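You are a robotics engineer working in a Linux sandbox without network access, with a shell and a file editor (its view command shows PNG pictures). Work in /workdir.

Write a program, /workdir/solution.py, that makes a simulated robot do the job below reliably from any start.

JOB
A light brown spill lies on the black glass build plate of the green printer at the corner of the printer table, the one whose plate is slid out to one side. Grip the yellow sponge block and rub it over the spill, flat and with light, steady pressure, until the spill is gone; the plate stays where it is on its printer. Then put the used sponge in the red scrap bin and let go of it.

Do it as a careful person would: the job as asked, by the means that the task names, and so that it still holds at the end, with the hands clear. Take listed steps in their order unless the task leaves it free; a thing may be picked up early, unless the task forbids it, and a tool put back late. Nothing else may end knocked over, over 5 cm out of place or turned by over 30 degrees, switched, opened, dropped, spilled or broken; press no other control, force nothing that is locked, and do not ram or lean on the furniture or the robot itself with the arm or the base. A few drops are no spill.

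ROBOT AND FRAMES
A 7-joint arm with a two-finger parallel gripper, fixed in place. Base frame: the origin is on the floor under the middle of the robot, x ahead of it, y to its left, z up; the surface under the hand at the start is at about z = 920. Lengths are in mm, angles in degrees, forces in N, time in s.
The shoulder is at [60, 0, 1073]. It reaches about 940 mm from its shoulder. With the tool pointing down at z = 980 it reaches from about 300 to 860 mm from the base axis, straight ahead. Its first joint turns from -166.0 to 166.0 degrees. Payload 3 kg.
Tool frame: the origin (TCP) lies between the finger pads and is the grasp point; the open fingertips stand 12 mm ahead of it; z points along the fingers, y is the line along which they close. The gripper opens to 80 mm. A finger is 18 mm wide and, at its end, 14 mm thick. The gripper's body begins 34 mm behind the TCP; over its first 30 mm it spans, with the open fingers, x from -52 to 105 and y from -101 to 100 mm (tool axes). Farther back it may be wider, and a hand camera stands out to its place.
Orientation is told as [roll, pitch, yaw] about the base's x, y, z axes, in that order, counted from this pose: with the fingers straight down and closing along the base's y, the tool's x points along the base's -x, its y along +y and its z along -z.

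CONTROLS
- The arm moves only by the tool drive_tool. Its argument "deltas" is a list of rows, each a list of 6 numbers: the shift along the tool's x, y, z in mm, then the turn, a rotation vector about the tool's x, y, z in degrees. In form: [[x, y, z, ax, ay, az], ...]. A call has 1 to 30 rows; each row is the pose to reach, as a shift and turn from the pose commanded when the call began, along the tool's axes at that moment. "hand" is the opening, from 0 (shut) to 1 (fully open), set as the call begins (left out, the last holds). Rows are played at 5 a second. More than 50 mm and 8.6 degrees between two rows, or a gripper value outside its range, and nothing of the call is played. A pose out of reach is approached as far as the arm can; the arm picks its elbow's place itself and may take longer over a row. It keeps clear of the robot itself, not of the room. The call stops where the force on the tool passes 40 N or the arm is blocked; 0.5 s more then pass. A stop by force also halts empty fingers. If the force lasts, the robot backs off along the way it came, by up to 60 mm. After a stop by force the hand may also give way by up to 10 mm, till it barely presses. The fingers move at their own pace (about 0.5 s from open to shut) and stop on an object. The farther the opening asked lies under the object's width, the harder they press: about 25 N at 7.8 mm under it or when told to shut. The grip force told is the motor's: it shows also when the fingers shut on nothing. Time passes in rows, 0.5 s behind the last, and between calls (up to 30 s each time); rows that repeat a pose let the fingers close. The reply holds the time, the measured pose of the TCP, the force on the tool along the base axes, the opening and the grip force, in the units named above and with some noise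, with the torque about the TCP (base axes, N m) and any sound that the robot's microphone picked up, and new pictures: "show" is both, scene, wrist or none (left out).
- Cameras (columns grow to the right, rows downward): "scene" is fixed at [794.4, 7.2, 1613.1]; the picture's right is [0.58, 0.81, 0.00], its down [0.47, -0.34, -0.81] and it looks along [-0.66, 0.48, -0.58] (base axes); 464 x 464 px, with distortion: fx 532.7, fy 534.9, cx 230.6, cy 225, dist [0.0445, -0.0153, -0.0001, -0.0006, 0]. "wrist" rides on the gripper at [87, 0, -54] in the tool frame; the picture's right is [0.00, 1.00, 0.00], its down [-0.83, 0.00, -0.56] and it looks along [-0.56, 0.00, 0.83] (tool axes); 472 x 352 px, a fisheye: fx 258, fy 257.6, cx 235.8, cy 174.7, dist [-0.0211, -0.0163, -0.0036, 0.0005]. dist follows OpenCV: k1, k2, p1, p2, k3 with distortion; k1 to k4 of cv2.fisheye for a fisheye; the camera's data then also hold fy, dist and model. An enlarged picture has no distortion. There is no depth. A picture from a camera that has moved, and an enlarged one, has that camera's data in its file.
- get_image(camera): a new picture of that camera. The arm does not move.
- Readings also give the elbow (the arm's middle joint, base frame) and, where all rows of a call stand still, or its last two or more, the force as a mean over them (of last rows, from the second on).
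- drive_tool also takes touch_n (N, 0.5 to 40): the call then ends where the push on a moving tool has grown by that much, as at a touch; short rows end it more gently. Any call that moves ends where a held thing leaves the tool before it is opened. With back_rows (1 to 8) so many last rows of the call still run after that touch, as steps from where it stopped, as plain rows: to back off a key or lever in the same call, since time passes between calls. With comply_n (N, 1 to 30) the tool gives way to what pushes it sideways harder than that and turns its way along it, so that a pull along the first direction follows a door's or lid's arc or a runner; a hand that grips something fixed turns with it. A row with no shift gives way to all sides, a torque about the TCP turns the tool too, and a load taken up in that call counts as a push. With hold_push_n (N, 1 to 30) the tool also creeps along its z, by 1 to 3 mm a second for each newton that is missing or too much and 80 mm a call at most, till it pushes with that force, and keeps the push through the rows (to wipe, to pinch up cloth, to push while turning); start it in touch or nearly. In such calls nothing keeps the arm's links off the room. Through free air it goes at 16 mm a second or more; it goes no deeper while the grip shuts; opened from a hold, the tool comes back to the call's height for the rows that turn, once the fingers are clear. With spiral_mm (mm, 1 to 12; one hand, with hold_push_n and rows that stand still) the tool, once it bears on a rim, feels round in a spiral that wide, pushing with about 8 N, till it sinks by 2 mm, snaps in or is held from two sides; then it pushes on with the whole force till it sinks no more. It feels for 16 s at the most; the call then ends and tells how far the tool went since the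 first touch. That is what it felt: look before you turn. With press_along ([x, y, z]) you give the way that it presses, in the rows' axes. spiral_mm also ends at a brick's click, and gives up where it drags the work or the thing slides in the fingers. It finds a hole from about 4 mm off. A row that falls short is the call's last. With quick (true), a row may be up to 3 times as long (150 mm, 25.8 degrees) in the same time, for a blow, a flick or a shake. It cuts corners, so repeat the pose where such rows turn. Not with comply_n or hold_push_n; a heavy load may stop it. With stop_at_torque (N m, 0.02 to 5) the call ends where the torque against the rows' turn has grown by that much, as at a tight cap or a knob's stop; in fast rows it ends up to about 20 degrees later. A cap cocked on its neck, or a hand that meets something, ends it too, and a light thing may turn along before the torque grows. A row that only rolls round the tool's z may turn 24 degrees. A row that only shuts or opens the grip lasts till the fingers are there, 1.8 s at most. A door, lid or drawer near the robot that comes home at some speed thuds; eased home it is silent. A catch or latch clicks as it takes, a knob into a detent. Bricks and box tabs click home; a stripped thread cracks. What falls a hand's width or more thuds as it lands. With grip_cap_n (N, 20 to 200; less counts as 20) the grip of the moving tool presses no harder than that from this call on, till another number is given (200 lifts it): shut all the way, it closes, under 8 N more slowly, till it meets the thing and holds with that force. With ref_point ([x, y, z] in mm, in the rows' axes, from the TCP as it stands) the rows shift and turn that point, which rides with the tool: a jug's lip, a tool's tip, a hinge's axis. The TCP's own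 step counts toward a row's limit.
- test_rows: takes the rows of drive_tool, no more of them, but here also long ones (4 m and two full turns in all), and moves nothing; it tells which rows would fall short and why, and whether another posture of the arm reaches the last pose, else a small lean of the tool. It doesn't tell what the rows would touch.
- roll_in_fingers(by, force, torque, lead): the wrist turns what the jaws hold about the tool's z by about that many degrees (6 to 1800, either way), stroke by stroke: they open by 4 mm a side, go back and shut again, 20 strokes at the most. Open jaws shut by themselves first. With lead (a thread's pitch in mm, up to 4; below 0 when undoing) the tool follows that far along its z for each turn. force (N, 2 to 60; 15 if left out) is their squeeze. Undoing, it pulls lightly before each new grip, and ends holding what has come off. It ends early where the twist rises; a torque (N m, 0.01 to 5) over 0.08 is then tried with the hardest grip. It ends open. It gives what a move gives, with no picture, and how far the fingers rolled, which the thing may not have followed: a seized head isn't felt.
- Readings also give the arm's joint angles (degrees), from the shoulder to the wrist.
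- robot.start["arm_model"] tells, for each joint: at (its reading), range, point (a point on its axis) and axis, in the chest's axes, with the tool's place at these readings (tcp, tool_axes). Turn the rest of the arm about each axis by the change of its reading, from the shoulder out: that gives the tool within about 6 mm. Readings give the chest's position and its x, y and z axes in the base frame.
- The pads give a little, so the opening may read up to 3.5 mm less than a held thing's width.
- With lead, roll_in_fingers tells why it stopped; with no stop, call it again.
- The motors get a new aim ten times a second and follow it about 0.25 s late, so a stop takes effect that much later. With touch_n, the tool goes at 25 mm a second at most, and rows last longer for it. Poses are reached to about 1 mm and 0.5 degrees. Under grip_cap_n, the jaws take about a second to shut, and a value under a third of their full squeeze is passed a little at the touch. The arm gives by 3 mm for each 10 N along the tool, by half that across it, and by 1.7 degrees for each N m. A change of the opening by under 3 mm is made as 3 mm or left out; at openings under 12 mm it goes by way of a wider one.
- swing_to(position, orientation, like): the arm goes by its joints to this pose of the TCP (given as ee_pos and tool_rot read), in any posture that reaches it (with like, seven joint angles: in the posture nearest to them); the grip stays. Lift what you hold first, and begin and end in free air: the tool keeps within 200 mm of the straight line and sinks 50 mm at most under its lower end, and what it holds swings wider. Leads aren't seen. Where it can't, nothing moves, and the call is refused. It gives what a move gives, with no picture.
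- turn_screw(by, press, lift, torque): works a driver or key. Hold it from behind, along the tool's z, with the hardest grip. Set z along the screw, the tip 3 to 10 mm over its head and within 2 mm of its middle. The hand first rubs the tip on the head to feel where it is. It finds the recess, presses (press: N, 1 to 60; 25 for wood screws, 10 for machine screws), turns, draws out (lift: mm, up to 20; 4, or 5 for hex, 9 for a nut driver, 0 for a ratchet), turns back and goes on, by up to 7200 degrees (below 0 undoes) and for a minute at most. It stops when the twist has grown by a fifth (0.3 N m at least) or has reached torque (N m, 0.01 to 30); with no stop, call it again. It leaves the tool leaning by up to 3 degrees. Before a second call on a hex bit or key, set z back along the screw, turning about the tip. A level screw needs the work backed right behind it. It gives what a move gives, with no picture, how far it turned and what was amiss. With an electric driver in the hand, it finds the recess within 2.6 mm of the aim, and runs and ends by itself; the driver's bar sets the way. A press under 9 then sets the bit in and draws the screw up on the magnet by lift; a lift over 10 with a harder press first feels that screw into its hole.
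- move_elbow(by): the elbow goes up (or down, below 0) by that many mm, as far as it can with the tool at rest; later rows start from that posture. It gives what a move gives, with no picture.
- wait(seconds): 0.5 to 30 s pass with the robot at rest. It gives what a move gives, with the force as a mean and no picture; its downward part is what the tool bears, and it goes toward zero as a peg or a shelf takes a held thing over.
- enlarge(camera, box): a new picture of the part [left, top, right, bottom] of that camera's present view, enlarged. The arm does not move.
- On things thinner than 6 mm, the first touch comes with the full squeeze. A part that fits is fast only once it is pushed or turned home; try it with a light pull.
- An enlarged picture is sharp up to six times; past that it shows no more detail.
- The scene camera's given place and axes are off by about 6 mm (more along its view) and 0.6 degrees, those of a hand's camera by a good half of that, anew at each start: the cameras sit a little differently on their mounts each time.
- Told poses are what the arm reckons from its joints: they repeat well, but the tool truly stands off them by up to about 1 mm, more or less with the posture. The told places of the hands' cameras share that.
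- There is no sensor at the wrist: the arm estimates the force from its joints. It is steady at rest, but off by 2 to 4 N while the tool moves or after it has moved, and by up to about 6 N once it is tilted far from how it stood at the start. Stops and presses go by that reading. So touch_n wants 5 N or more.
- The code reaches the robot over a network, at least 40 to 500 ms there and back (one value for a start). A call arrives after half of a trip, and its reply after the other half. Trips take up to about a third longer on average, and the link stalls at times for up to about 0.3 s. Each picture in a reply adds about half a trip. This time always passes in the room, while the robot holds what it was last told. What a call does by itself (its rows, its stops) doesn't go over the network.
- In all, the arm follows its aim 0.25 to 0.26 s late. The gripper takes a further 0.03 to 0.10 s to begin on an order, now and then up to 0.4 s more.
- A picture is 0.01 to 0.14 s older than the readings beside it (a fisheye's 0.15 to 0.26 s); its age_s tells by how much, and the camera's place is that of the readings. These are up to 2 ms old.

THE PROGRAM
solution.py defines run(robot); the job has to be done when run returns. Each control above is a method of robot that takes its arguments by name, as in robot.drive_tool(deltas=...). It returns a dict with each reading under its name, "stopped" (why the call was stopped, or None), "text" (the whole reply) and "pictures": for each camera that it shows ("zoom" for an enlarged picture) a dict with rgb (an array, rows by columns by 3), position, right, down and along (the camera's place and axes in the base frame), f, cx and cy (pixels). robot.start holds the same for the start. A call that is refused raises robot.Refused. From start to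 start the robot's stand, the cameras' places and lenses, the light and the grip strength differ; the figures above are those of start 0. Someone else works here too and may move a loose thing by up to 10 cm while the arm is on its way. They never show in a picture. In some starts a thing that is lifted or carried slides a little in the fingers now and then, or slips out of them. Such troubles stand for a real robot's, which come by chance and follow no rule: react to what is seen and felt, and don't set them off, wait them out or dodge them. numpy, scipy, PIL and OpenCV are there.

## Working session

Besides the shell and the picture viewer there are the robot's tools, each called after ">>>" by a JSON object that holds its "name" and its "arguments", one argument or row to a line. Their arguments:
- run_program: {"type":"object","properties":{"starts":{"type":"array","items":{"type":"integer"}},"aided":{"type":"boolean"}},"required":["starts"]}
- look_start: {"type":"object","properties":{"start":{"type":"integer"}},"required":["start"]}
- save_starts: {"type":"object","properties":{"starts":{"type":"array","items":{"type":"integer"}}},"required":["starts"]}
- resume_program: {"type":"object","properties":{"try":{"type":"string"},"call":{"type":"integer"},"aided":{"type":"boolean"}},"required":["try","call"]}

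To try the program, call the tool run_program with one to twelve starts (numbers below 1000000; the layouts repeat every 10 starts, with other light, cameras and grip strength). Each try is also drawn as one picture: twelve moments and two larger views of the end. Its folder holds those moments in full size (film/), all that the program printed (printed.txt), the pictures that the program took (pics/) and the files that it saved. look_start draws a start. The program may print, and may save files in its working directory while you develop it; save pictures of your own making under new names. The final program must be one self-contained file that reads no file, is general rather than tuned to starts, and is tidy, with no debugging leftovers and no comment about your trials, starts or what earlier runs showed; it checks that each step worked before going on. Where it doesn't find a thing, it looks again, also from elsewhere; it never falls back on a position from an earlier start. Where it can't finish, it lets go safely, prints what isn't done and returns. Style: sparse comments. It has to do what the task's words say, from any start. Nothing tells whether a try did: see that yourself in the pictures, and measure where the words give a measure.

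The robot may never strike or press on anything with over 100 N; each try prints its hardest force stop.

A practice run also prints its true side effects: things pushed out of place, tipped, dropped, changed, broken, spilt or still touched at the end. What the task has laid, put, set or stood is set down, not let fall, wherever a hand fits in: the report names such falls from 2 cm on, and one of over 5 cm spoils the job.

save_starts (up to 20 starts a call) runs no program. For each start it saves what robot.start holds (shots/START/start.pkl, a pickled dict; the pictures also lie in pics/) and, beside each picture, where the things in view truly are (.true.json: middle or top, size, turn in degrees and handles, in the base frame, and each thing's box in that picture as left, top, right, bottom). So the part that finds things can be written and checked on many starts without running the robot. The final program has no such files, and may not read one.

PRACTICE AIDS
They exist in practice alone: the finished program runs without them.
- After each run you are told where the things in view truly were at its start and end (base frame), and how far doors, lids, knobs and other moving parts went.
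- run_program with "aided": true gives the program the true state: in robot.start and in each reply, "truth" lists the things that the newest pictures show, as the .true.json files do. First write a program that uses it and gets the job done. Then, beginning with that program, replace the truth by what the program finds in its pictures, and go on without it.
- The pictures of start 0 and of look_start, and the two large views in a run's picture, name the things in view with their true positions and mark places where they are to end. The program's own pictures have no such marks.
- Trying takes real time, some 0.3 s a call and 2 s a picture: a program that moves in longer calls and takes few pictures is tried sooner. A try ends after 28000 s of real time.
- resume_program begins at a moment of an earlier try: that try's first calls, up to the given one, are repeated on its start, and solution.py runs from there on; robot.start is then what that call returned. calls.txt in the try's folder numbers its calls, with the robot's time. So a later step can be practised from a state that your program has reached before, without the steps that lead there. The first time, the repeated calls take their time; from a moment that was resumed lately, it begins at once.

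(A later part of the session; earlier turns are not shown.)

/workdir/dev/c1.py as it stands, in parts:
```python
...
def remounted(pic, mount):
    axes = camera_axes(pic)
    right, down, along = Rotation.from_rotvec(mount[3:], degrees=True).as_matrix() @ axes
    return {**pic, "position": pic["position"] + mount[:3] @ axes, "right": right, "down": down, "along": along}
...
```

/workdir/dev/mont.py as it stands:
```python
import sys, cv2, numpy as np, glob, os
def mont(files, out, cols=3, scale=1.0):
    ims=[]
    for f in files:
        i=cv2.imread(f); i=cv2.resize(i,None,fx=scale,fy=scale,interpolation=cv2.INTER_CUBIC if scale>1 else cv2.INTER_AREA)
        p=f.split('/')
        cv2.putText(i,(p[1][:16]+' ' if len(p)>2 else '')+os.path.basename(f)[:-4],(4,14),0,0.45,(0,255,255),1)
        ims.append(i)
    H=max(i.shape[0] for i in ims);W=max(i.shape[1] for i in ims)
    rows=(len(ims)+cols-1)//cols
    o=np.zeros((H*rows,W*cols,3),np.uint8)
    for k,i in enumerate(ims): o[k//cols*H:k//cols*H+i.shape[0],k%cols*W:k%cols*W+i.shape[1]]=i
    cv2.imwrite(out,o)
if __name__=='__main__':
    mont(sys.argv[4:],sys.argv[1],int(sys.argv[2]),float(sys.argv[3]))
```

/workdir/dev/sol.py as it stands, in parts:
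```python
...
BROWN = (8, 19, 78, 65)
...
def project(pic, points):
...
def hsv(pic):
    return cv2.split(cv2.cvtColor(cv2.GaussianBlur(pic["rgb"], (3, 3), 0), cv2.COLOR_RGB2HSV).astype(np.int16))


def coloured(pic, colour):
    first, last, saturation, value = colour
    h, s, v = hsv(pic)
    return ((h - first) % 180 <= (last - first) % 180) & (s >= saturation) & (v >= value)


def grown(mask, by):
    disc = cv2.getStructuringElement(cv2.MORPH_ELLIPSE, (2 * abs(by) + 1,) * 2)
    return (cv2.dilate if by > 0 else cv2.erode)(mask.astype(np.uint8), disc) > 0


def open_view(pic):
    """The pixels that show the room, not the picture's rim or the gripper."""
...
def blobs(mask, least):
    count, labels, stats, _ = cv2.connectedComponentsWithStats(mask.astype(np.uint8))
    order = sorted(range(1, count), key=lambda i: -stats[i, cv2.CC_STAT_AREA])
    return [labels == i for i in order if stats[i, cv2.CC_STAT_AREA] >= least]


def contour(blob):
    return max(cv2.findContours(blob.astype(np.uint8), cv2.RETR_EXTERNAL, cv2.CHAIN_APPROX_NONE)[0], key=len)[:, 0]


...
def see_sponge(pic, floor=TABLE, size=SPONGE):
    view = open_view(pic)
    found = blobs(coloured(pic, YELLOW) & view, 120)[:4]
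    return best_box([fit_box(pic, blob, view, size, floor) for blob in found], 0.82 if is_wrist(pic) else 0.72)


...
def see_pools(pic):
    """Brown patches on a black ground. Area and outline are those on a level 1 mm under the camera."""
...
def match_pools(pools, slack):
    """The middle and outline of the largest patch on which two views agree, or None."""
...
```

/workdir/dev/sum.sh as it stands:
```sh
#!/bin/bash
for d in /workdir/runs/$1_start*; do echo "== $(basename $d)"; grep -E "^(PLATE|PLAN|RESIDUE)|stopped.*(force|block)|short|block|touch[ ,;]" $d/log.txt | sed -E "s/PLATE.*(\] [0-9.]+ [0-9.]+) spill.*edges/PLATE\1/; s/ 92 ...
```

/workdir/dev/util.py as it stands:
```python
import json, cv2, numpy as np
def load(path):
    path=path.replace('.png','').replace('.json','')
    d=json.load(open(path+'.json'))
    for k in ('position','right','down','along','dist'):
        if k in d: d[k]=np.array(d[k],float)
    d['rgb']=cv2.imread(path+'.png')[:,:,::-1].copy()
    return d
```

View /tmp/m.png

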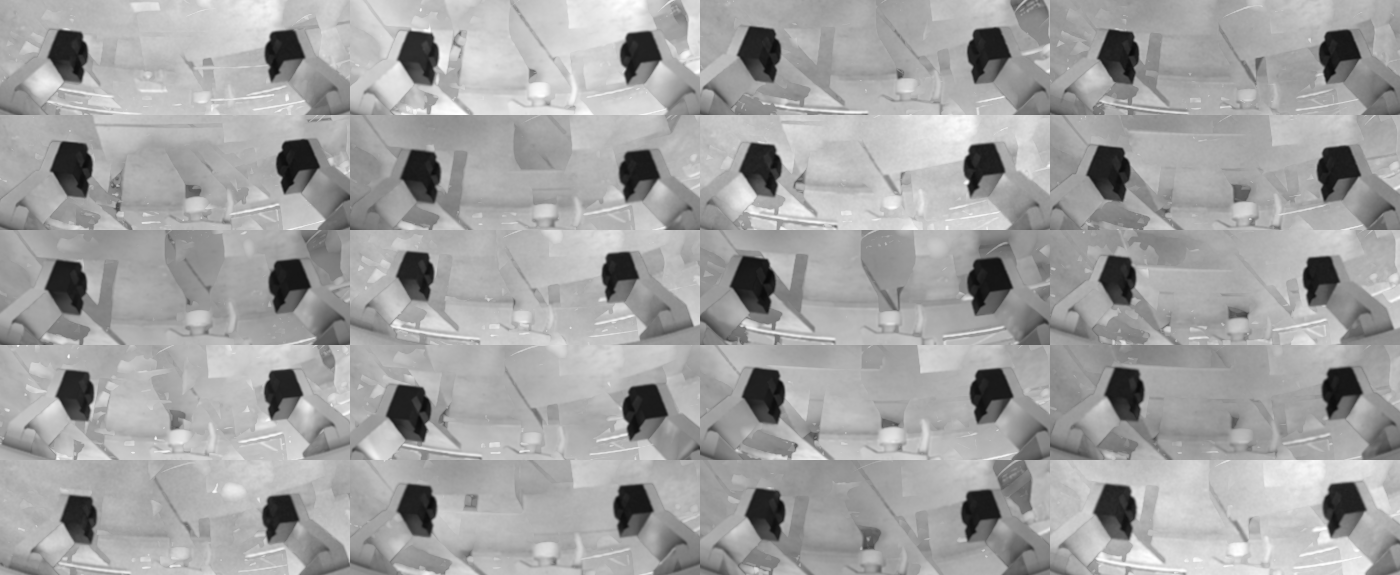

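```bash
cd /workdir; cat > dev/c3.py <<'E'
import sys, glob, time, pickle
sys.path.insert(0,'dev')
from c1 import *
D=pickle.load(open('/tmp/D.pkl','rb'))
def tips(pics, th=0.45):
    pic=pics[0]
    value=np.max([hsv(p)[2] for p in pics],axis=0)
    out=[]
    for side in (-1,1):
        c,r=int(pic["cx"]+side*0.42*pic["f"]),int(pic["cy"]+0.35*pic["fy"])
        win=np.zeros(value.shape,bool); win[r-50:r+50,c-50:c+50]=True
        b=blobs(grown(grown((value<th*np.percentile(value[win],70))&win,-2),2),100)[0]
        px=np.argwhere(b)[:,::-1]
        col=px[px[:,1]<px[:,1].min()+14,0].mean()
        top=b[:,int(col)-6:int(col)+7].argmax(axis=0).mean()
        out.append([col,top])
    return np.array(out)
CAM=np.array([87,0,-54.]); 
def tool_pic(pic):
    a=np.degrees(np.arctan2(0.5616,0.8274)); s,c=np.sin(np.radians(a)),np.cos(np.radians(a))
    return {**pic,'position':CAM,'right':np.array([0,1,0.]),'down':np.array([-c,0,-s]),'along':np.array([-s,0,c])}
def mount(pic,T,pad,roll=True):
    tp=tool_pic(pic); pts=np.array([[pad[0],-pad[1],pad[2]],[pad[0],pad[1],pad[2]]])
    f=lambda q: np.r_[q[:3],0,0,q[3]*roll]
    return f(least_squares(lambda q: np.r_[(project(remounted(tp,f(q)),pts)-T).ravel(),q[3]*0.5],np.zeros(4)).x)
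data=[]
for d,off,P,i0,o in D:
    T=tips(P[:i0+4]); data.append((d,off,P,i0,T))
    if len(sys.argv)>1: print(d[-12:],T.ravel(),(tips(P[:i0+4],0.55)-T).ravel(),(tips(P[:i0+4],0.35)-T).ravel())
def errs(item,q):
    d,off,P,i0,T=item
    s=see_sponge(remounted(P[i0+3],q)).xy-off-[60,890]
    s2=see_sponge(remounted(P[i0+4],q)).xy-off-[60,890]
    m=match_pools([x for p in P[i0:i0+2] for x in see_pools(remounted(p,q))],8)[0]-[*off,0]-[557,411,990]
    return np.r_[s,s2,m]
if __name__=='__main__':
  for pad in ([9,46,12],):
    for roll in (0,1):
        Q=np.array([mount(it[2][0],it[4],pad,roll) for it in data]); E=np.array([errs(it,q) for it,q in zip(data,Q)])
        print(pad,roll,'mean q',Q.mean(0),'sd q',Q.std(0),'\n mean',E.mean(0),'sd',E.std(0))
  for it,q,e in zip(data,Q,E): print(it[0][-12:],q,e-E.mean(0))
  E0=np.array([errs(it,np.zeros(6)) for it in data]); print('raw',E0.mean(0),E0.std(0))
E
python3 dev/c3.py v
```

```text
s/011_start0 [128.  246.1 343.9 245.8] [ 0.3 -0.2 -0.3 -0.2] [ 0.3  0.5 -0.2  0.5]
/012_start22 [128.6 247.3 349.8 247.5] [ 0.  -0.2  0.3 -0.5] [0.1 0.3 0.4 0.2]
/013_start21 [119.8 242.7 347.9 243.7] [-0.2 -0.2 -0.1 -0.3] [-0.1  0.3  0.1  0.2]
/013_start23 [128.9 246.2 349.  245.8] [ 0.1 -0.4  0.1 -0.4] [-0.1  0.2 -0.   0.5]
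/013_start24 [132.1 242.5 357.  240.4] [ 0.1 -0.2 -0.1 -0.3] [-0.1  0.2 -0.1  0.3]
/013_start25 [130.9 251.  348.5 251. ] [ 0.1 -0.3 -0.2 -0.5] [ 0.3  0.5 -0.4  0.5]
/013_start26 [120.9 244.2 343.2 244.1] [ 0.  -0.5  0.1 -0.4] [ 0.1  0.4 -0.   0.4]
/013_start27 [118.9 246.8 347.5 246.8] [-0.  -0.2 -0.  -0.2] [0.  0.4 0.  0.5]
/014_start28 [126.3 246.4 348.4 245.2] [ 0.  -0.2 -0.  -0.5] [ 0.3  0.4 -0.1  0.3]
/014_start29 [125.6 237.5 329.4 237.9] [-0.1 -0.3 -0.2 -0.4] [-0.2  0.3 -0.4  0.5]
/014_start30 [113.  242.5 348.6 243.4] [-0.  -0.5  0.1 -0.5] [0.2 0.3 0.  0.3]
/014_start31 [127.8 241.8 329.9 242.3] [-0.1 -0.2  0.  -0.3] [-0.1  0.3 -0.1  0.3]
/014_start32 [135.6 241.3 342.5 240.3] [-0.2 -0.5 -0.2 -0.4] [ 0.1  0.2 -0.2  0.3]
/014_start33 [119.  256.2 354.2 255.4] [ 0.  -0.4  0.  -0.4] [ 0.1  0.4 -0.3  0.4]
/014_start34 [123.9 239.2 350.2 239.5] [-0.1 -0.3  0.2 -0.2] [0.1 0.5 0.1 0.3]
/014_start35 [134.9 238.6 351.2 238.1] [-0.1 -0.2  0.1 -0.5] [-0.1  0.3 -0.2  0.5]
/014_start36 [139.2 251.5 339.8 250.7] [-0.2 -0.5 -0.  -0.3] [-0.1  0.3 -0.1  0.5]
/014_start37 [127.4 240.3 342.1 240.2] [-0.1 -0.3  0.1 -0.3] [-0.1  0.2 -0.   0.5]
/014_start38 [125.6 244.9 340.2 245.7] [-0.  -0.4  0.  -0.2] [-0.3  0.3 -0.1  0.6]
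/014_start39 [125.2 240.5 353.2 238.4] [ 0.1 -0.6  0.3 -0.4] [0.3 0.2 0.  0.2]
[9, 46, 12] 0 mean q [-0.2 -1.8  0.1  0.   0.   0. ] sd q [2.1 2.2 5.3 0.  0.  0. ] 
 mean [ 0.5 -5.3  3.7 -7.3 -2.5 -2.6 -3.4] sd [1.3 1.5 1.4 2.1 2.5 2.2 2.1]
[9, 46, 12] 1 mean q [-0.2 -1.8  0.1  0.   0.  -0. ] sd q [2.1 2.2 5.3 0.  0.  0.2] 
 mean [ 0.5 -5.3  3.6 -7.2 -2.6 -2.5 -3.4] sd [1.3 1.5 1.4 2.1 2.5 2.2 2.1]
s/011_start0 [-0.  -3.  -1.4  0.   0.  -0.1] [ 1.7  1.4  0.4  0.1  2.8  1.6 -0.3]
/012_start22 [-1.7 -2.8  1.6  0.   0.   0.2] [-2.9 -0.6 -1.3 -0.4 -2.4  0.9  0.1]
/013_start21 [ 0.8 -0.2  4.6  0.   0.   0.2] [-0.6 -0.9  1.8 -2.  -0.4 -2.   1.7]
/013_start23 [-1.5 -2.4  0.8  0.   0.   0.1] [ 1.5  0.5 -0.1  0.3  3.9  2.5 -0.9]
/013_start24 [-4.   0.1  3.   0.   0.  -0.2] [-1.4 -0.5 -0.8  0.1 -2.4 -0.4  1.2]
/013_start25 [-2.  -4.8 -0.   0.   0.   0.2] [ 1.2  1.3  2.4 -0.8  2.2  1.3 -1.1]
/013_start26 [ 1.9 -1.3  1.8  0.   0.  -0.2] [-1.1 -1.6  0.2  0.8 -1.   2.2 -1.1]
/013_start27 [ 1.3 -1.6  5.1  0.   0.  -0.1] [ 1.1  1.4 -1.6  5.4 -0.1 -1.1  2.3]
/014_start28 [-0.6 -2.   1.8  0.   0.  -0.2] [ 0.2 -2.1  0.5 -1.8 -0.7 -3.3 -0.2]
/014_start29 [ 4.3 -1.  -8.8  0.   0.  -0.2] [-0.3  0.3 -1.4 -2.6  1.1  2.2 -3.5]
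/014_start30 [ 2.3  0.8  8.1  0.   0.  -0. ] [-0.  -3.7 -0.1 -0.9 -1.4 -2.3 -0.2]
/014_start31 [ 3.6 -3.2 -9.4  0.   0.  -0.2] [ 1.5 -1.1  2.3 -0.3  0.1 -3.5  2.1]
/014_start32 [-1.5 -2.  -6.8  0.   0.  -0.1] [ 1.9  1.3  1.7 -3.2  4.4  1.3 -4.5]
/014_start33 [-0.2 -4.3  9.   0.   0.  -0.2] [-0.4 -0.3 -1.3  0.8 -0.5  1.2 -0.1]
/014_start34 [-0.6  1.1  3.3  0.   0.   0.1] [-0.6 -1.2  0.1  0.1 -2.2  0.5 -0. ]
/014_start35 [-3.6  0.4 -1.7  0.   0.   0.2] [ 0.1  1.   1.2 -1.2  0.2  0.5 -1.4]
/014_start36 [-1.9 -7.6 -9.5  0.   0.  -0. ] [-1.   2.5 -3.2  4.7  1.8  2.1 -0.4]
/014_start37 [ 0.6 -0.7 -2.5  0.   0.  -0.1] [-1.3 -0.2 -0.2 -1.4 -6.7 -4.8  5.6]
/014_start38 [ 1.4 -2.9 -2.1  0.   0.   0.1] [ 1.3  1.1  0.9  1.  -0.7 -2.1  2. ]
/014_start39 [-1.4  1.3  4.2  0.   0.  -0.4] [-0.9  1.5 -1.3  1.3  2.   3.2 -1.3]
raw [ 0.4 -3.1  2.1 -4.3 -1.7 -1.7 -2. ] [2.7 4.1 3.6 5.2 5.3 4.4 4.1]
```

```bash
cd /workdir; cat > dev/c4.py <<'E'
import sys
sys.argv=sys.argv[:1]; sys.path.insert(0,'dev')
from c3 import *
for pad in ([9,46,8],[9,46.5,8],[9,47,8],[9,46,7],[9,46.5,6.5],[9,47,7]):
    Q=np.array([mount(it[2][0],it[4],pad,0) for it in data]); E=np.array([errs(it,q) for it,q in zip(data,Q)])
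    print(pad,'mean q',Q.mean(0)[:3],' mean',E.mean(0),'sd',E.std(0))
ims=[]
for it in data:
    d,off,P,i0,T=it
    if d[-2:] in('37','32','29','33','23','39'):
        for p in P[i0:i0+2]:
            im=p['rgb'][:,:,::-1].copy(); b=blobs(grown(grown(coloured(p, BROWN) & open_view(p), -1), 1), 50)[0]
            r,c=np.argwhere(b).mean(0).astype(int); big=cv2.resize(im,None,fx=3,fy=3); 
            for x,y in contour(b): big[3*y+1,3*x+1]=(0,255,0)
            big=big[3*r-130:3*r+130,3*c-130:3*c+130].copy(); cv2.putText(big,d[-2:],(5,20),0,.6,(0,255,255)); ims.append(big)
cv2.imwrite('/tmp/m.png',np.vstack([np.hstack(ims[i:i+6]) for i in (0,6)]))
E
python3 dev/c4.py
```

```text
[9, 46, 8] mean q [-0.2  0.5 -3.3]  mean [ 0.7 -3.   1.1 -4.3 -3.4 -3.2  0.4] sd [1.3 1.6 1.3 1.9 2.5 2.2 2.1]
[9, 46.5, 8] mean q [-0.2  0.1 -4.3]  mean [ 0.7 -3.6  1.1 -5.2 -4.2 -3.7  0.9] sd [1.3 1.6 1.3 1.9 2.5 2.2 2.1]
[9, 47, 8] mean q [-0.2 -0.2 -5.4]  mean [ 0.7 -4.1  1.1 -6.1 -5.  -4.3  1.3] sd [1.3 1.6 1.3 1.9 2.5 2.1 2.1]
[9, 46, 7] mean q [-0.2  1.  -4.1]  mean [ 0.7 -2.4  0.6 -3.7 -3.6 -3.3  1.4] sd [1.3 1.6 1.3 1.9 2.5 2.2 2.1]
[9, 46.5, 6.5] mean q [-0.2  1.  -5.6]  mean [ 0.7 -2.7  0.3 -4.3 -4.5 -4.   2.3] sd [1.3 1.6 1.3 1.9 2.5 2.1 2.1]
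[9, 47, 7] mean q [-0.2  0.4 -6.2]  mean [ 0.7 -3.5  0.5 -5.4 -5.2 -4.5  2.3] sd [1.3 1.6 1.3 1.9 2.5 2.1 2.1]
```

View /tmp/m.png

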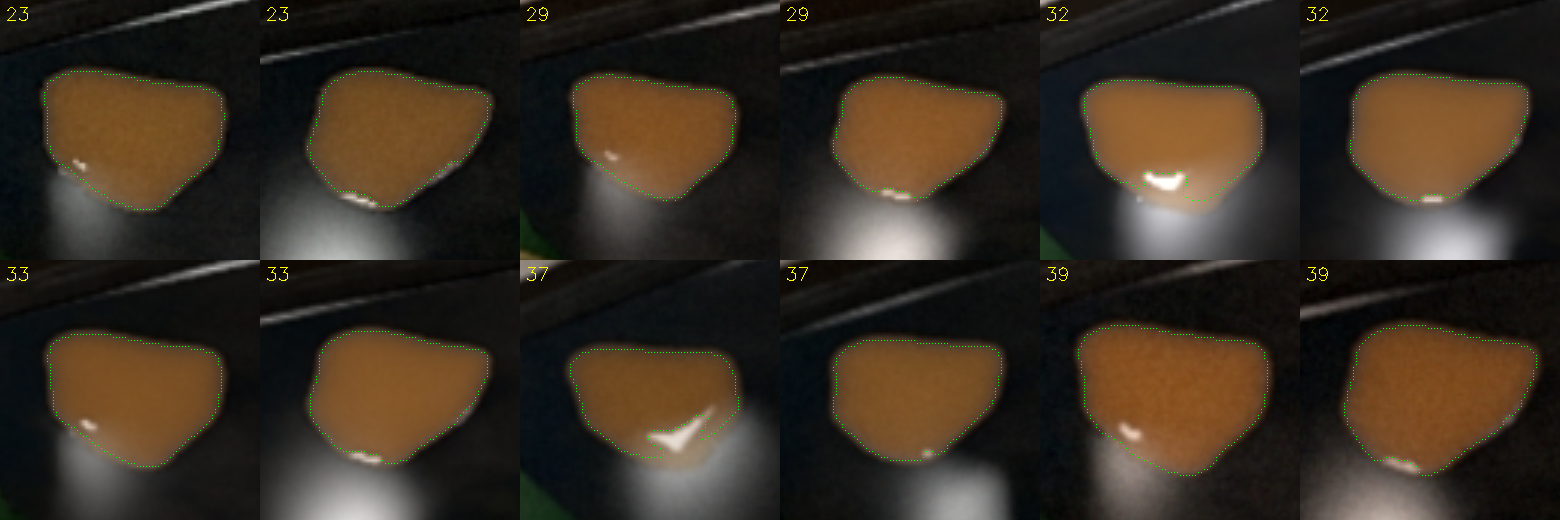

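```bash
cd /workdir; grep -v "^   pic" runs/014_start39/log.txt | cut -c1-130 | sed -n 7,32p; echo; grep -v "^   pic" runs/014_start29/log.txt | cut -c1-130 | sed -n 13,24p; ls runs/014_start39/film; head -c 1500 runs/014_start39/calls.txt
```

```text
8 to [61.1, 771.4, 1150.0, 89.9, 12.0] off [-1.0, -0.7, -0.8, -0.0, 0.0] Fz -1.3  
PLAN turn 13 sponge [ 58.4 883.9] 10.2 920.0 0.97
8 to [120.5, 861.3, 1011.0, 86.0, 30.0] off [0.4, -0.3, 0.3, 0.1, -0.4] Fz 0.7 {'hand': 0} 
10 to [124.3, 883.1, 941.0, 86.0, 30.0] off [-1.2, 0.5, 0.6, 0.1, 0.4] Fz 0.3 {'touch_n': 10} 
23 to [73.7, 818.2, 941.0, 101.0, 30.0] off [0.2, -0.0, 0.3, -0.1, 0.1] Fz 0.7 {'touch_n': 15} 
3 to [73.8, 815.2, 976.3, 100.9, 30.1] off [1.0, -0.2, -0.8, 0.0, -0.1] Fz 0.2  
7 to [73.4, 736.8, 1149.2, 100.9, 30.0] off [-0.6, 0.4, -0.3, -0.1, 0.0] Fz 1.7  
3 to [58.6, 763.9, 1150.0, 90.1, 12.0] off [-0.5, 0.1, 0.7, 0.2, 0.2] Fz -0.2  
PLAN turn 4 sponge [ 39.6 877. ] 146.6 920.0 0.98
8 to [90.2, 809.0, 1011.0, 103.0, 30.0] off [0.9, -1.0, 0.4, -0.1, -0.3] Fz 1.8 {'hand': 0} 
10 to [93.9, 831.6, 941.0, 103.0, 30.0] off [-0.3, 0.3, -0.5, 0.1, -0.1] Fz 1.1 {'touch_n': 10} 
15 to [57.8, 816.5, 941.0, 103.0, 30.0] off [-0.2, 0.6, 0.6, -0.1, 0.4] Fz 1.1 {'touch_n': 15} 
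3 to [57.6, 814.1, 976.6, 102.9, 30.4] off [0.5, -0.0, -0.9, 0.0, -0.1] Fz -0.1  
7 to [58.3, 736.1, 1149.1, 102.9, 30.3] off [-0.1, 0.4, 0.2, 0.1, 0.0] Fz 0.5  
3 to [42.4, 757.1, 1150.0, 91.3, 12.0] off [0.2, 0.3, 0.3, -0.4, 0.0] Fz 0.1  
PLAN wipe 30 sponge [ 34.  877.3] 131.7 920.0 0.97
10 to [37.9, 851.6, 1012.0, 123.7, 30.0] off [-0.4, -0.6, 0.7, 0.3, -0.1] Fz 1.3 {'hand': 0.875} 
10 to [40.0, 875.3, 942.0, 123.7, 30.0] off [0.2, -0.4, -0.7, -0.2, -0.1] Fz 0.6 {'touch_n': 10} 
3 to [40.2, 874.9, 941.3, 123.5, 29.9] off [0.2, 0.0, 0.4, 0.0, 0.0] Fz 1.0 {'hand': 0.5} 
3 to [40.5, 871.9, 976.7, 123.5, 29.9] off [-0.1, -0.0, -1.0, 0.0, 0.0] Fz 1.1  
4 to [41.3, 829.9, 1069.0, 123.5, 29.9] off [-0.4, -0.6, 0.2, 0.2, 0.0] Fz 0.1  
23 to [543.6, 401.6, 1084.0, 55.8, 30.0] off [-1.4, 0.4, -0.9, -0.4, -0.1] Fz -0.4  
4 to [551.5, 413.1, 1029.0, 55.8, 30.0] off [0.0, -0.5, -1.0, 0.2, -0.1] Fz 1.0  
2 to [551.5, 413.1, 1021.0, 55.8, 30.0] off [0.2, -0.0, 0.6, 0.1, -0.1] Fz 1.3 {'touch_n': 10} 
1 to [551.5, 413.1, 1019.2, 55.8, 30.0] off [-0.2, 0.9, 0.1, -0.3, 0.4] Fz 1.3 {'touch_n': 10} 
1 to [551.5, 413.1, 1017.4, 55.8, 30.0] off [0.1, -0.8, -0.3, 0.1, -0.1] Fz 1.2 {'touch_n': 10} 

7 to [80.0, 740.9, 1150.5, 115.6, 29.9] off [-0.3, -0.5, -0.5, -0.1, 0.0] Fz -1.8  
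5 to [63.7, 767.5, 1150.0, 89.7, 12.0] off [0.2, 0.5, -0.1, 0.2, 0.1] Fz -1.1  
PLAN fetch 40 sponge [ 46.1 877.4] 140.6 920.0 0.93
12 to [64.5, 840.1, 1012.0, 132.6, 30.0] off [-0.4, -0.3, 1.2, 0.0, 0.3] Fz 0.1 {'hand': 0.875} 
10 to [67.3, 864.6, 942.0, 132.6, 30.0] off [-0.1, 0.0, -0.5, 0.1, -0.2] Fz -1.3 {'touch_n': 10} 
3 to [67.2, 864.6, 941.5, 132.7, 29.8] off [0.0, -0.2, -0.4, -0.5, 0.0] Fz -0.7 {'hand': 0.5} 
3 to [67.2, 864.4, 941.1, 132.2, 29.8] off [0.0, 0.0, -0.1, 0.0, 0.0] Fz -0.9 {'hand': 0.925} 
3 to [67.2, 861.4, 976.0, 132.2, 29.8] off [-0.2, -0.1, -0.5, 0.0, 0.0] Fz -1.9  
7 to [66.4, 783.0, 1149.5, 132.2, 29.8] off [0.8, -0.3, -0.4, -0.1, 0.0] Fz -2.1  
6 to [48.0, 757.4, 1150.0, 90.9, 12.0] off [0.3, 0.1, 1.2, 0.2, 0.5] Fz -0.2  
PLAN turn 16 sponge [ 47.2 879.7] 144.7 920.0 0.93
8 to [96.3, 810.0, 1011.0, 102.5, 30.0] off [-0.5, -1.1, 0.7, 0.3, -0.3] Fz -2.0 {'hand': 0} 
00_0s.png
01_14s.png
02_29s.png
03_49s.png
04_69s.png
05_91s.png
06_105s.png
07_130s.png
08_159s.png
09_197s.png
10_226s.png
11_246s.png
1 2.6 s drive_tool
2 2.8 s get_image
3 3.2 s get_image
4 5.8 s drive_tool
5 8.0 s drive_tool
6 8.2 s get_image
7 9.6 s drive_tool
8 9.8 s get_image
9 13.9 s drive_tool
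10 14.1 s get_image
11 16.7 s drive_tool
12 16.9 s get_image
13 19.8 s drive_tool
14 20.1 s get_image
15 24.0 s drive_tool
16 29.4 s drive_tool
17 30.7 s drive_tool
18 32.8 s drive_tool
19 34.2 s drive_tool
20 34.5 s get_image
21 37.2 s drive_tool
22 37.5 s get_image
23 41.3 s drive_tool
24 45.0 s drive_tool
25 46.3 s drive_tool
26 48.6 s drive_tool
27 49.9 s drive_tool
28 50.1 s get_image
29 53.3 s drive_tool
30 53.5 s get_image
31 57.4 s drive_tool
32 57.6 s get_image
33 59.0 s drive_tool
34 59.2 s get_image
35 60.7 s drive_tool
36 62.4 s drive_tool
37 62.6 s get_image
38 68.7 s drive_tool
39 68.9 s get_image
40 70.5 s drive_tool
41 71.6 s drive_tool
42 71.8 s get_image
43 72.8 s drive_tool
44 73.0 s get_image
45 74.0 s drive_tool
46 74.2 s get_image
47 75.2 s drive_tool
48 75.5 s get_image
49 76.5 s drive_tool
50 76.7 s get_image
51 77.7 s drive_tool
52 77.9 s get_image
53 78.9 s drive_tool
54 79.1 s get_image
55 80.1 s drive_tool
56 80.3 s get_image
57 81.3 s drive_tool
58 81.5 s get_image
59 83.9 s drive_tool
60 90.6 s drive_tool
61 97.9 s drive_tool
62 105.4 s drive_tool
63 113.4 s drive_tool
64 121.4 s drive_tool
65 129.7 s drive_tool
66 138.2 s drive_tool
67 142.6 s drive_tool
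68 143.9 s drive_tool
69 145.4 s drive_tool
70 145.6 s get_image
71 147.0 s drive_tool
72 147.2 s get_image
73 148.9 s drive_too
```

View /workdir/runs/014_start39/film.png

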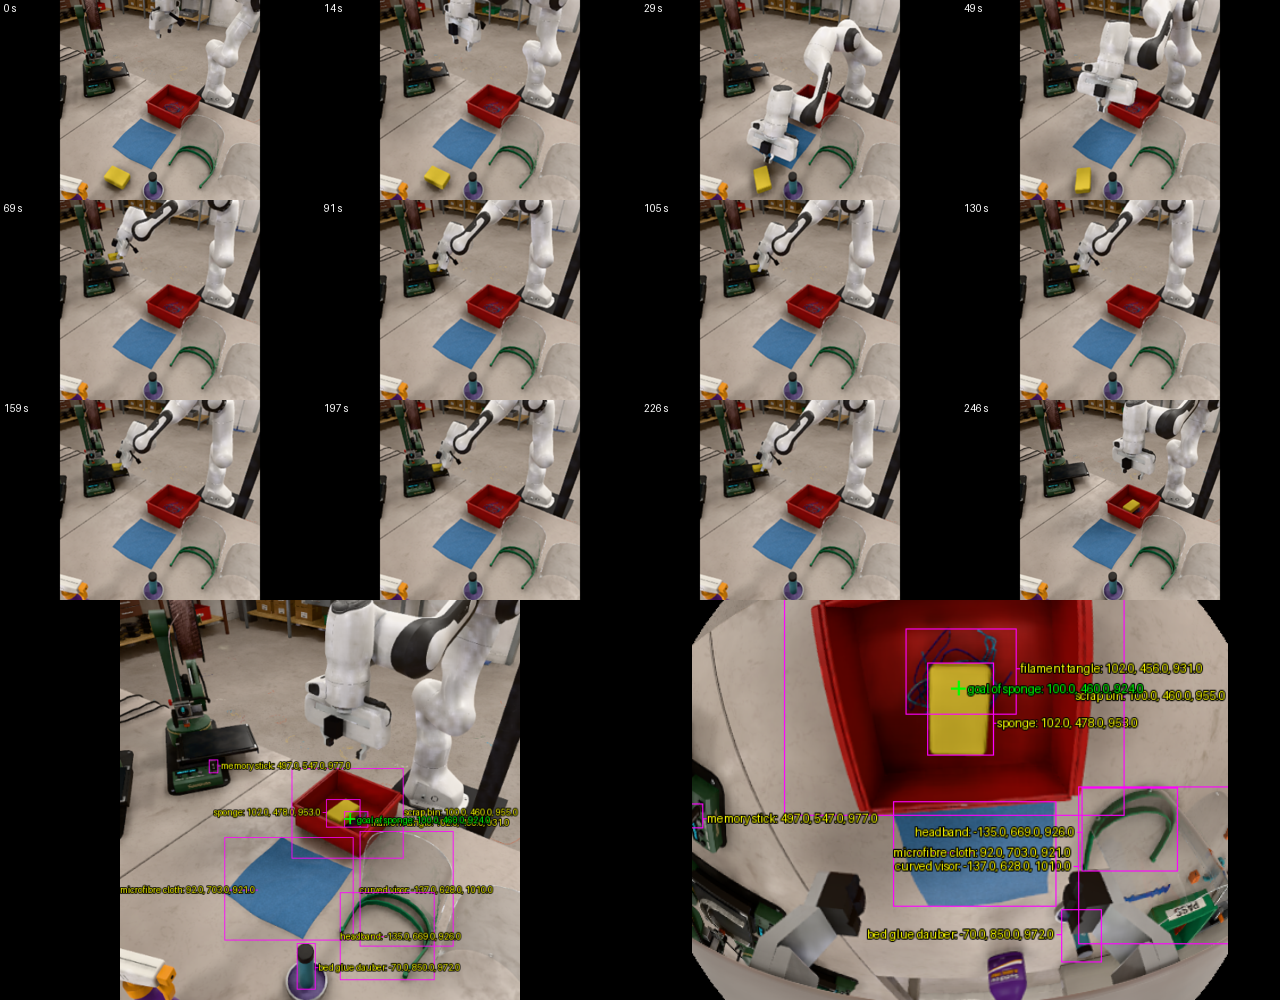

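```bash
cd /workdir; dev/sum.sh 014 | sed -E 's/PLATE[^;]*;//; s/(PLAN [a-z]+ -?[0-9]+)[^;]*/\1/g' | paste - - - | cut -c1-330; python3 - <<'E'
import cv2, numpy as np, glob
fs=sorted(glob.glob('runs/014_start39/film/*.png')); I=[cv2.imread(f).astype(float) for f in fs]; h,w=I[0].shape[:2]; print(h,w)
s=np.s_[int(.78*h):int(.93*h),int(.6*w):int(.85*w)]
print([round(np.abs(cv2.GaussianBlur(i[s]-I[0][s],(0,0),1)).mean(),1) for i in I])
E
python3 dev/mont.py /tmp/m.png 3 1.2 $(ls runs/014_start29/pics/*wrist.png | sed -n 9,11p) $(ls runs/014_start36/pics/*wrist.png | sed -n 8,10p)
```

```text
== 014_start28	PLAN turn 55;PLAN wipe 69;RESIDUE 0 ;RESIDUE 0 ;	rub z 1008.2, F  5.1 4.1 4.7 3.8 4.2 4.5 5.4
== 014_start29	PLAN turn 17;PLAN fetch 40;PLAN turn 16;PLAN fetch 40;PLAN wipe 71;RESIDUE 195 [-34 -8];RESIDUE 221 [-34 -4];RESIDUE 0 ;RESIDUE 0 ;	rub z 1007.4, F  0.7 2.1 1.3 1.7 1.3 1.9 1.8 1.1 0.6 1.9
== 014_start30	PLAN turn 39;PLAN turn 43;PLAN turn 49;PLAN turn 50;PLAN turn 49;PLAN turn 50;PLAN turn 43;PLAN turn 45;PLAN turn 49;PLAN turn 43;	rub z  F 
== 014_start31	PLAN turn 44;PLAN wipe 62;RESIDUE 144 [-29 -4];RESIDUE 145 [-30 -4];RESIDUE 0 ;RESIDUE 0 ;	rub z 1006.8, F  5.5 4.2 4.7 4.0 4.3 3.0 3.8 4.3 4.4 5.2
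== 014_start32	PLAN turn 55;PLAN wipe 68;RESIDUE 213 [-38 -5];RESIDUE 243 [-38 -2];RESIDUE 0 ;RESIDUE 0 ;	rub z 1007.9, F  3.1 3.4 3.5 1.5 2.7 1.7 2.5 1.5 2.9 2.1 1.7 2.1
== 014_start33	PLAN turn 25;PLAN fetch 43;PLAN wipe 71;RESIDUE 0 ;RESIDUE 0 ;	rub z 1009.2, F  3.3 3.5 2.6 3.5 2.4 2.8 3.1
== 014_start34	PLAN turn 48;PLAN wipe 66;RESIDUE 0 ;RESIDUE 0 ;	rub z 1009.6, F  2.3 3.9 2.1 2.8 3.9 3.2 3.0
== 014_start35	PLAN turn 55;PLAN wipe 68;RESIDUE 0 ;RESIDUE 0 ;	rub z 1008.1, F  3.6 3.7 3.5 2.6 1.9 2.9 2.3
== 014_start36	PLAN turn -87;PLAN fetch 32;PLAN wipe 71;RESIDUE 78 [-41 -4];RESIDUE 93 [-41 -3];RESIDUE 0 ;RESIDUE 0 ;	rub z 1008.2, F  5.9 4.7 3.2 5.0 5.1 4.0 3.4 5.6 4.1 5.0
== 014_start37	PLAN turn 47;PLAN wipe 67;RESIDUE 0 ;RESIDUE 0 ;	rub z 1008.2, F  3.6 2.8 4.4 2.6 1.8 3.9 2.6
== 014_start38	PLAN turn 55;PLAN wipe 69;RESIDUE 0 ;RESIDUE 0 ;	rub z 1008.4, F  6.1 3.7 4.2 4.6 3.5 3.6 5.2
== 014_start39	PLAN turn 13;PLAN turn 4;PLAN wipe 30;RESIDUE 97 [-42 -5];RESIDUE 113 [-43 -4];RESIDUE 4 [-56 70];RESIDUE 8 [-44 -7];RESIDUE 0 ;RESIDUE 0 ;	rub z 1007.4, F  3.4 2.3 3.5 3.6 4.0 2.2 4.4 3.9 3.2 2.1 3.7 3.3 2.2 3.9
400 640
[np.float64(0.0), np.float64(4.2), np.float64(4.0), np.float64(6.0), np.float64(8.0), np.float64(7.8), np.float64(7.9), np.float64(7.9), np.float64(7.9), np.float64(7.9), np.float64(7.9), np.float64(5.7)]
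```

View /tmp/m.png

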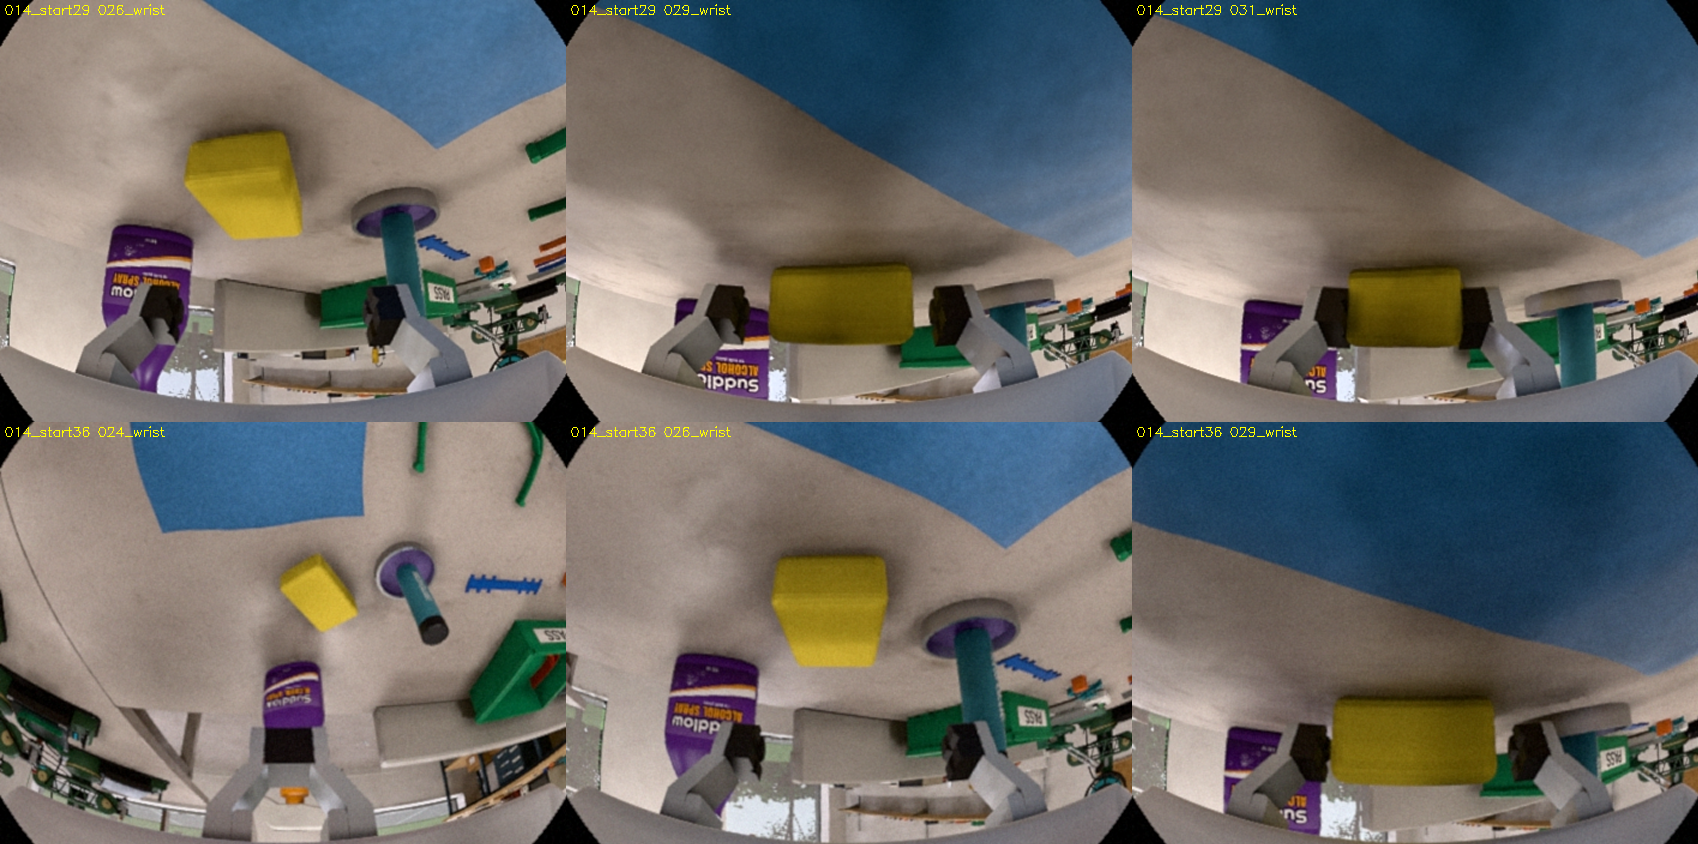

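```bash
cd /workdir; python3 - <<'E'
import cv2, numpy as np, glob
fs=sorted(glob.glob('runs/014_start39/film/*.png'))
for f in fs[:6]+fs[-1:]:
    im=cv2.imread(f); h,w=im.shape[:2]
    H,S,V=cv2.split(cv2.cvtColor(im,cv2.COLOR_BGR2HSV)); m=(H>45)&(H<85)&(S>90); m[:int(.68*h)]=0; m[:,:int(.55*w)]=0; m[int(.95*h):]=0
    print(f[-12:],np.argwhere(m).mean(0).round(2),m.sum())
E
sed -n 1,40p dev/t4.py
```

```text
lm/00_0s.png [316.16 397.65] 949
m/01_14s.png [315.58 397.17] 805
m/02_29s.png [315.34 397.1 ] 816
m/03_49s.png [316.32 398.38] 813
m/04_69s.png [316.36 398.36] 814
m/05_91s.png [316.36 398.38] 815
/11_246s.png [317.05 399.23] 972
import sys, glob, pickle, time
sys.path.insert(0,'dev')
from p12 import *
from util import load
np.set_printoptions(precision=1,suppress=True,linewidth=200)
OFF={0:(0,0),1:(100,-50),2:(50,-50)}
def off(n): return np.array(OFF[(n%10)%3],float)
def show(p,o): return (round(float(p.merit),0),p.kind,*[q-[*o,0,0,0] for q in (p.poses[:1]+p.poses[1:][-1:])])
for n in (3,6,9,1,4,2,5):
    o=off(n); fs=sorted(glob.glob(f'runs/007_start{n}/pics/*wrist.png')); P=[load(f) for f in fs]
    t=time.time()
    c=Clutter(P[1:3]); s=see_sponge(P[2])
    print(n,s.xy-o,round(s.yaw),show(plan_grip(s,c),o),show(plan_turn(s,c),o),round(time.time()-t,2))
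    if n in(3,1,2):
        for yaw,xy in ((160,(42,881)),(150,(36,879)),(140,(30,877)),(130,(25,877)),(120,(20,878))):
            s=s._replace(xy=o+xy,yaw=yaw); print('   ',yaw,show(plan_grip(s,c),o),show(plan_turn(s,c),o))
```

```bash
cd /workdir; cat > solution.py <<'E'
def run(robot):
    print({k: v for k, v in robot.start.items() if k not in ("pictures", "text", "arm_model")})
    robot.get_image(camera="scene")
    robot.enlarge(camera="scene", box=[200, 100, 464, 364])
E
python3 dev/mont.py /tmp/m.png 1 1.5 runs/014_start39/pics/000_scene.png
```

```text
(no output)
```

>>> {"name": "resume_program", "arguments": {
  "try": "014_start39",
  "call": 24
}}

```text
start 39: the program ran to its end; ended at 46 s after 2 calls; force stops 0; side effects: none; picture: runs/015_start39/film.png
truly, at the start (base frame, mm): sponge middle [60.0, 890.0, 934.0]; scrap bin top [100.0, 460.0, 924.0], turned 0.0 degrees; scrap bin middle [100.0, 460.0, 955.0], turned 0.0 degrees; filament tangle middle [101.0, 455.0, 931.0], turned 47.0 degrees; memory stick middle [497.0, 547.0, 977.0], turned -125.0 degrees; printer one feed wheel middle [606.0, 530.0, 1108.0], turned to -0.0 degrees (shut 0.0, open 360.0); glass build plate middle [586.0, 452.0, 988.0], turned -125.0 degrees; printer one idler lever middle [624.0, 532.0, 1130.0], turned to -0.0 degrees (shut 0.0, open 50.0); printer one bed middle [586.0, 452.0, 981.0], slid to 75.0 (shut 0.0, open 75.0)
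truly, at the end (base frame, mm): sponge middle [35.0, 885.0, 934.0]; microfibre cloth middle [92.0, 703.0, 921.0], its own corners [[-1.0, 593.0, 921.0], [196.0, 608.0, 921.0], [182.0, 806.0, 921.0], [-15.0, 791.0, 921.0]], 100% lying open; glue dish middle [-70.0, 850.0, 926.0], turned 0.0 degrees; bed glue dauber middle [-70.0, 850.0, 972.0], turned 0.0 degrees; alcohol spray middle [40.0, 1030.0, 1032.0], turned 20.0 degrees; headband middle [-135.0, 669.0, 926.0], turned -3.0 degrees; alcohol spray trigger middle [11.0, 1020.0, 1100.0], turned to -0.0 degrees (shut 0.0, open 20.0); curved visor middle [-137.0, 628.0, 1010.0], turned -3.0 degrees; ear saver strip middle [-230.0, 860.0, 921.0], turned 3.0 degrees; scrap bin middle [100.0, 460.0, 955.0], turned 0.0 degrees; curved visor middle [-308.0, 648.0, 1010.0], turned 3.0 degrees; test cube middle [-360.0, 830.0, 930.0], turned 12.0 degrees
truly, parts that move: printer one feed wheel turns from 0 (shut) to 360 (open) degrees: -0 at the start, -0 to -0 on the way, -0 at the end; printer one idler lever turns from 0 (shut) to 50 (open) degrees: -0 at the start, -0 to -0 on the way, -0 at the end; printer one bed slides from 0 (shut) to 75 (open) mm: 75 at the start, 75 to 75 on the way, 75 at the end; printer one arm slides from 0 (shut) to 62 (open) mm: -0 at the start, -0 to -0 on the way, -0 at the end; printer one lift carriage slides from 0 (shut) to 40 (open) mm: 40 at the start, 40 to 40 on the way, 40 at the end; printer one home button slides from 0 (shut) to 3 (open) mm: -0 at the start, -0 to -0 on the way, -0 at the end; printer one heat button slides from 0 (shut) to 3 (open) mm: -0 at the start, -0 to -0 on the way, -0 at the end; alcohol spray trigger turns from 0 (shut) to 20 (open) degrees: -0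 at the start, -0 to -0 on the way, -0 at the end
{'stopped': None, 'time': 45.0, 'ee_pos': [57.7, 817.1, 941.8], 'tool_rot': [0.0, -30.4, 102.9], 'ft_force': [0.3, 0.7, 1.1], 'torque': [-0.01, 0.0, -0.04], 'gripper_width': 0.0, 'grip_force': 27.7, 'joint angles': [78.6, 45.6, 14.1, 81.8, -3.7, 24.2, -14.0], 'elbow': [96.1, 279.9, 1237.0], "joints allow a turn about the tool's z of": [160.0, -220.0], 'chest position': [0.0, 0.0, 1073.1], 'chest axes': [[1.0, 0.0, 0.0], [0.0, 1.0, 0.0], [0.0, 0.0, 1.0]]}
```

```bash
cd /workdir; ls runs/015_start39/pics; python3 dev/mont.py /tmp/m.png 2 1.7 $(ls runs/015_start39/pics/*scene.png | tail -1) runs/015_start39/pics/*zoom*.png; python3 -c "
import pickle; s=pickle.load(open('shots/0/start.pkl','rb')); print(s['arm_model'])"
```

```text
032_scene.json
032_scene.png
033_zoom.json
033_zoom.png
{'at': [67.38, -31.56, 15.16, 130.4, 7.97, 80.31, 79.08], 'range': [[-164.0, 164.0], [-99.0, 99.0], [-164.0, 164.0], [6.0, 174.0], [-164.0, 164.0], [-33.0, 179.0], [-209.0, 119.0]], 'point': [[60.0, 0.0, 0.0], [60.0, 0.0, 0.0], [-3.6, -152.7, 269.3], [2.6, -81.7, 310.9], [66.0, 305.5, 327.1], [66.0, 305.5, 327.1], [82.7, 392.0, 220.2]], 'axis': [[0.0, 0.0, 1.0], [-0.9231, 0.3846, 0.0], [-0.2013, -0.4831, 0.8521], [-0.9767, 0.1656, -0.1368], [0.1876, 0.9678, -0.1676], [-0.9817, 0.1902, -0.0002], [0.0003, 0.0007, -1.0]], 'slides': [False, False, False, False, False, False, False], 'tcp': [82.8, 392.1, 120.2], 'tool_axes': [[-1.0, 0.0009, -0.0003], [0.0009, 1.0, 0.0007], [0.0003, 0.0007, -1.0]]}
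```

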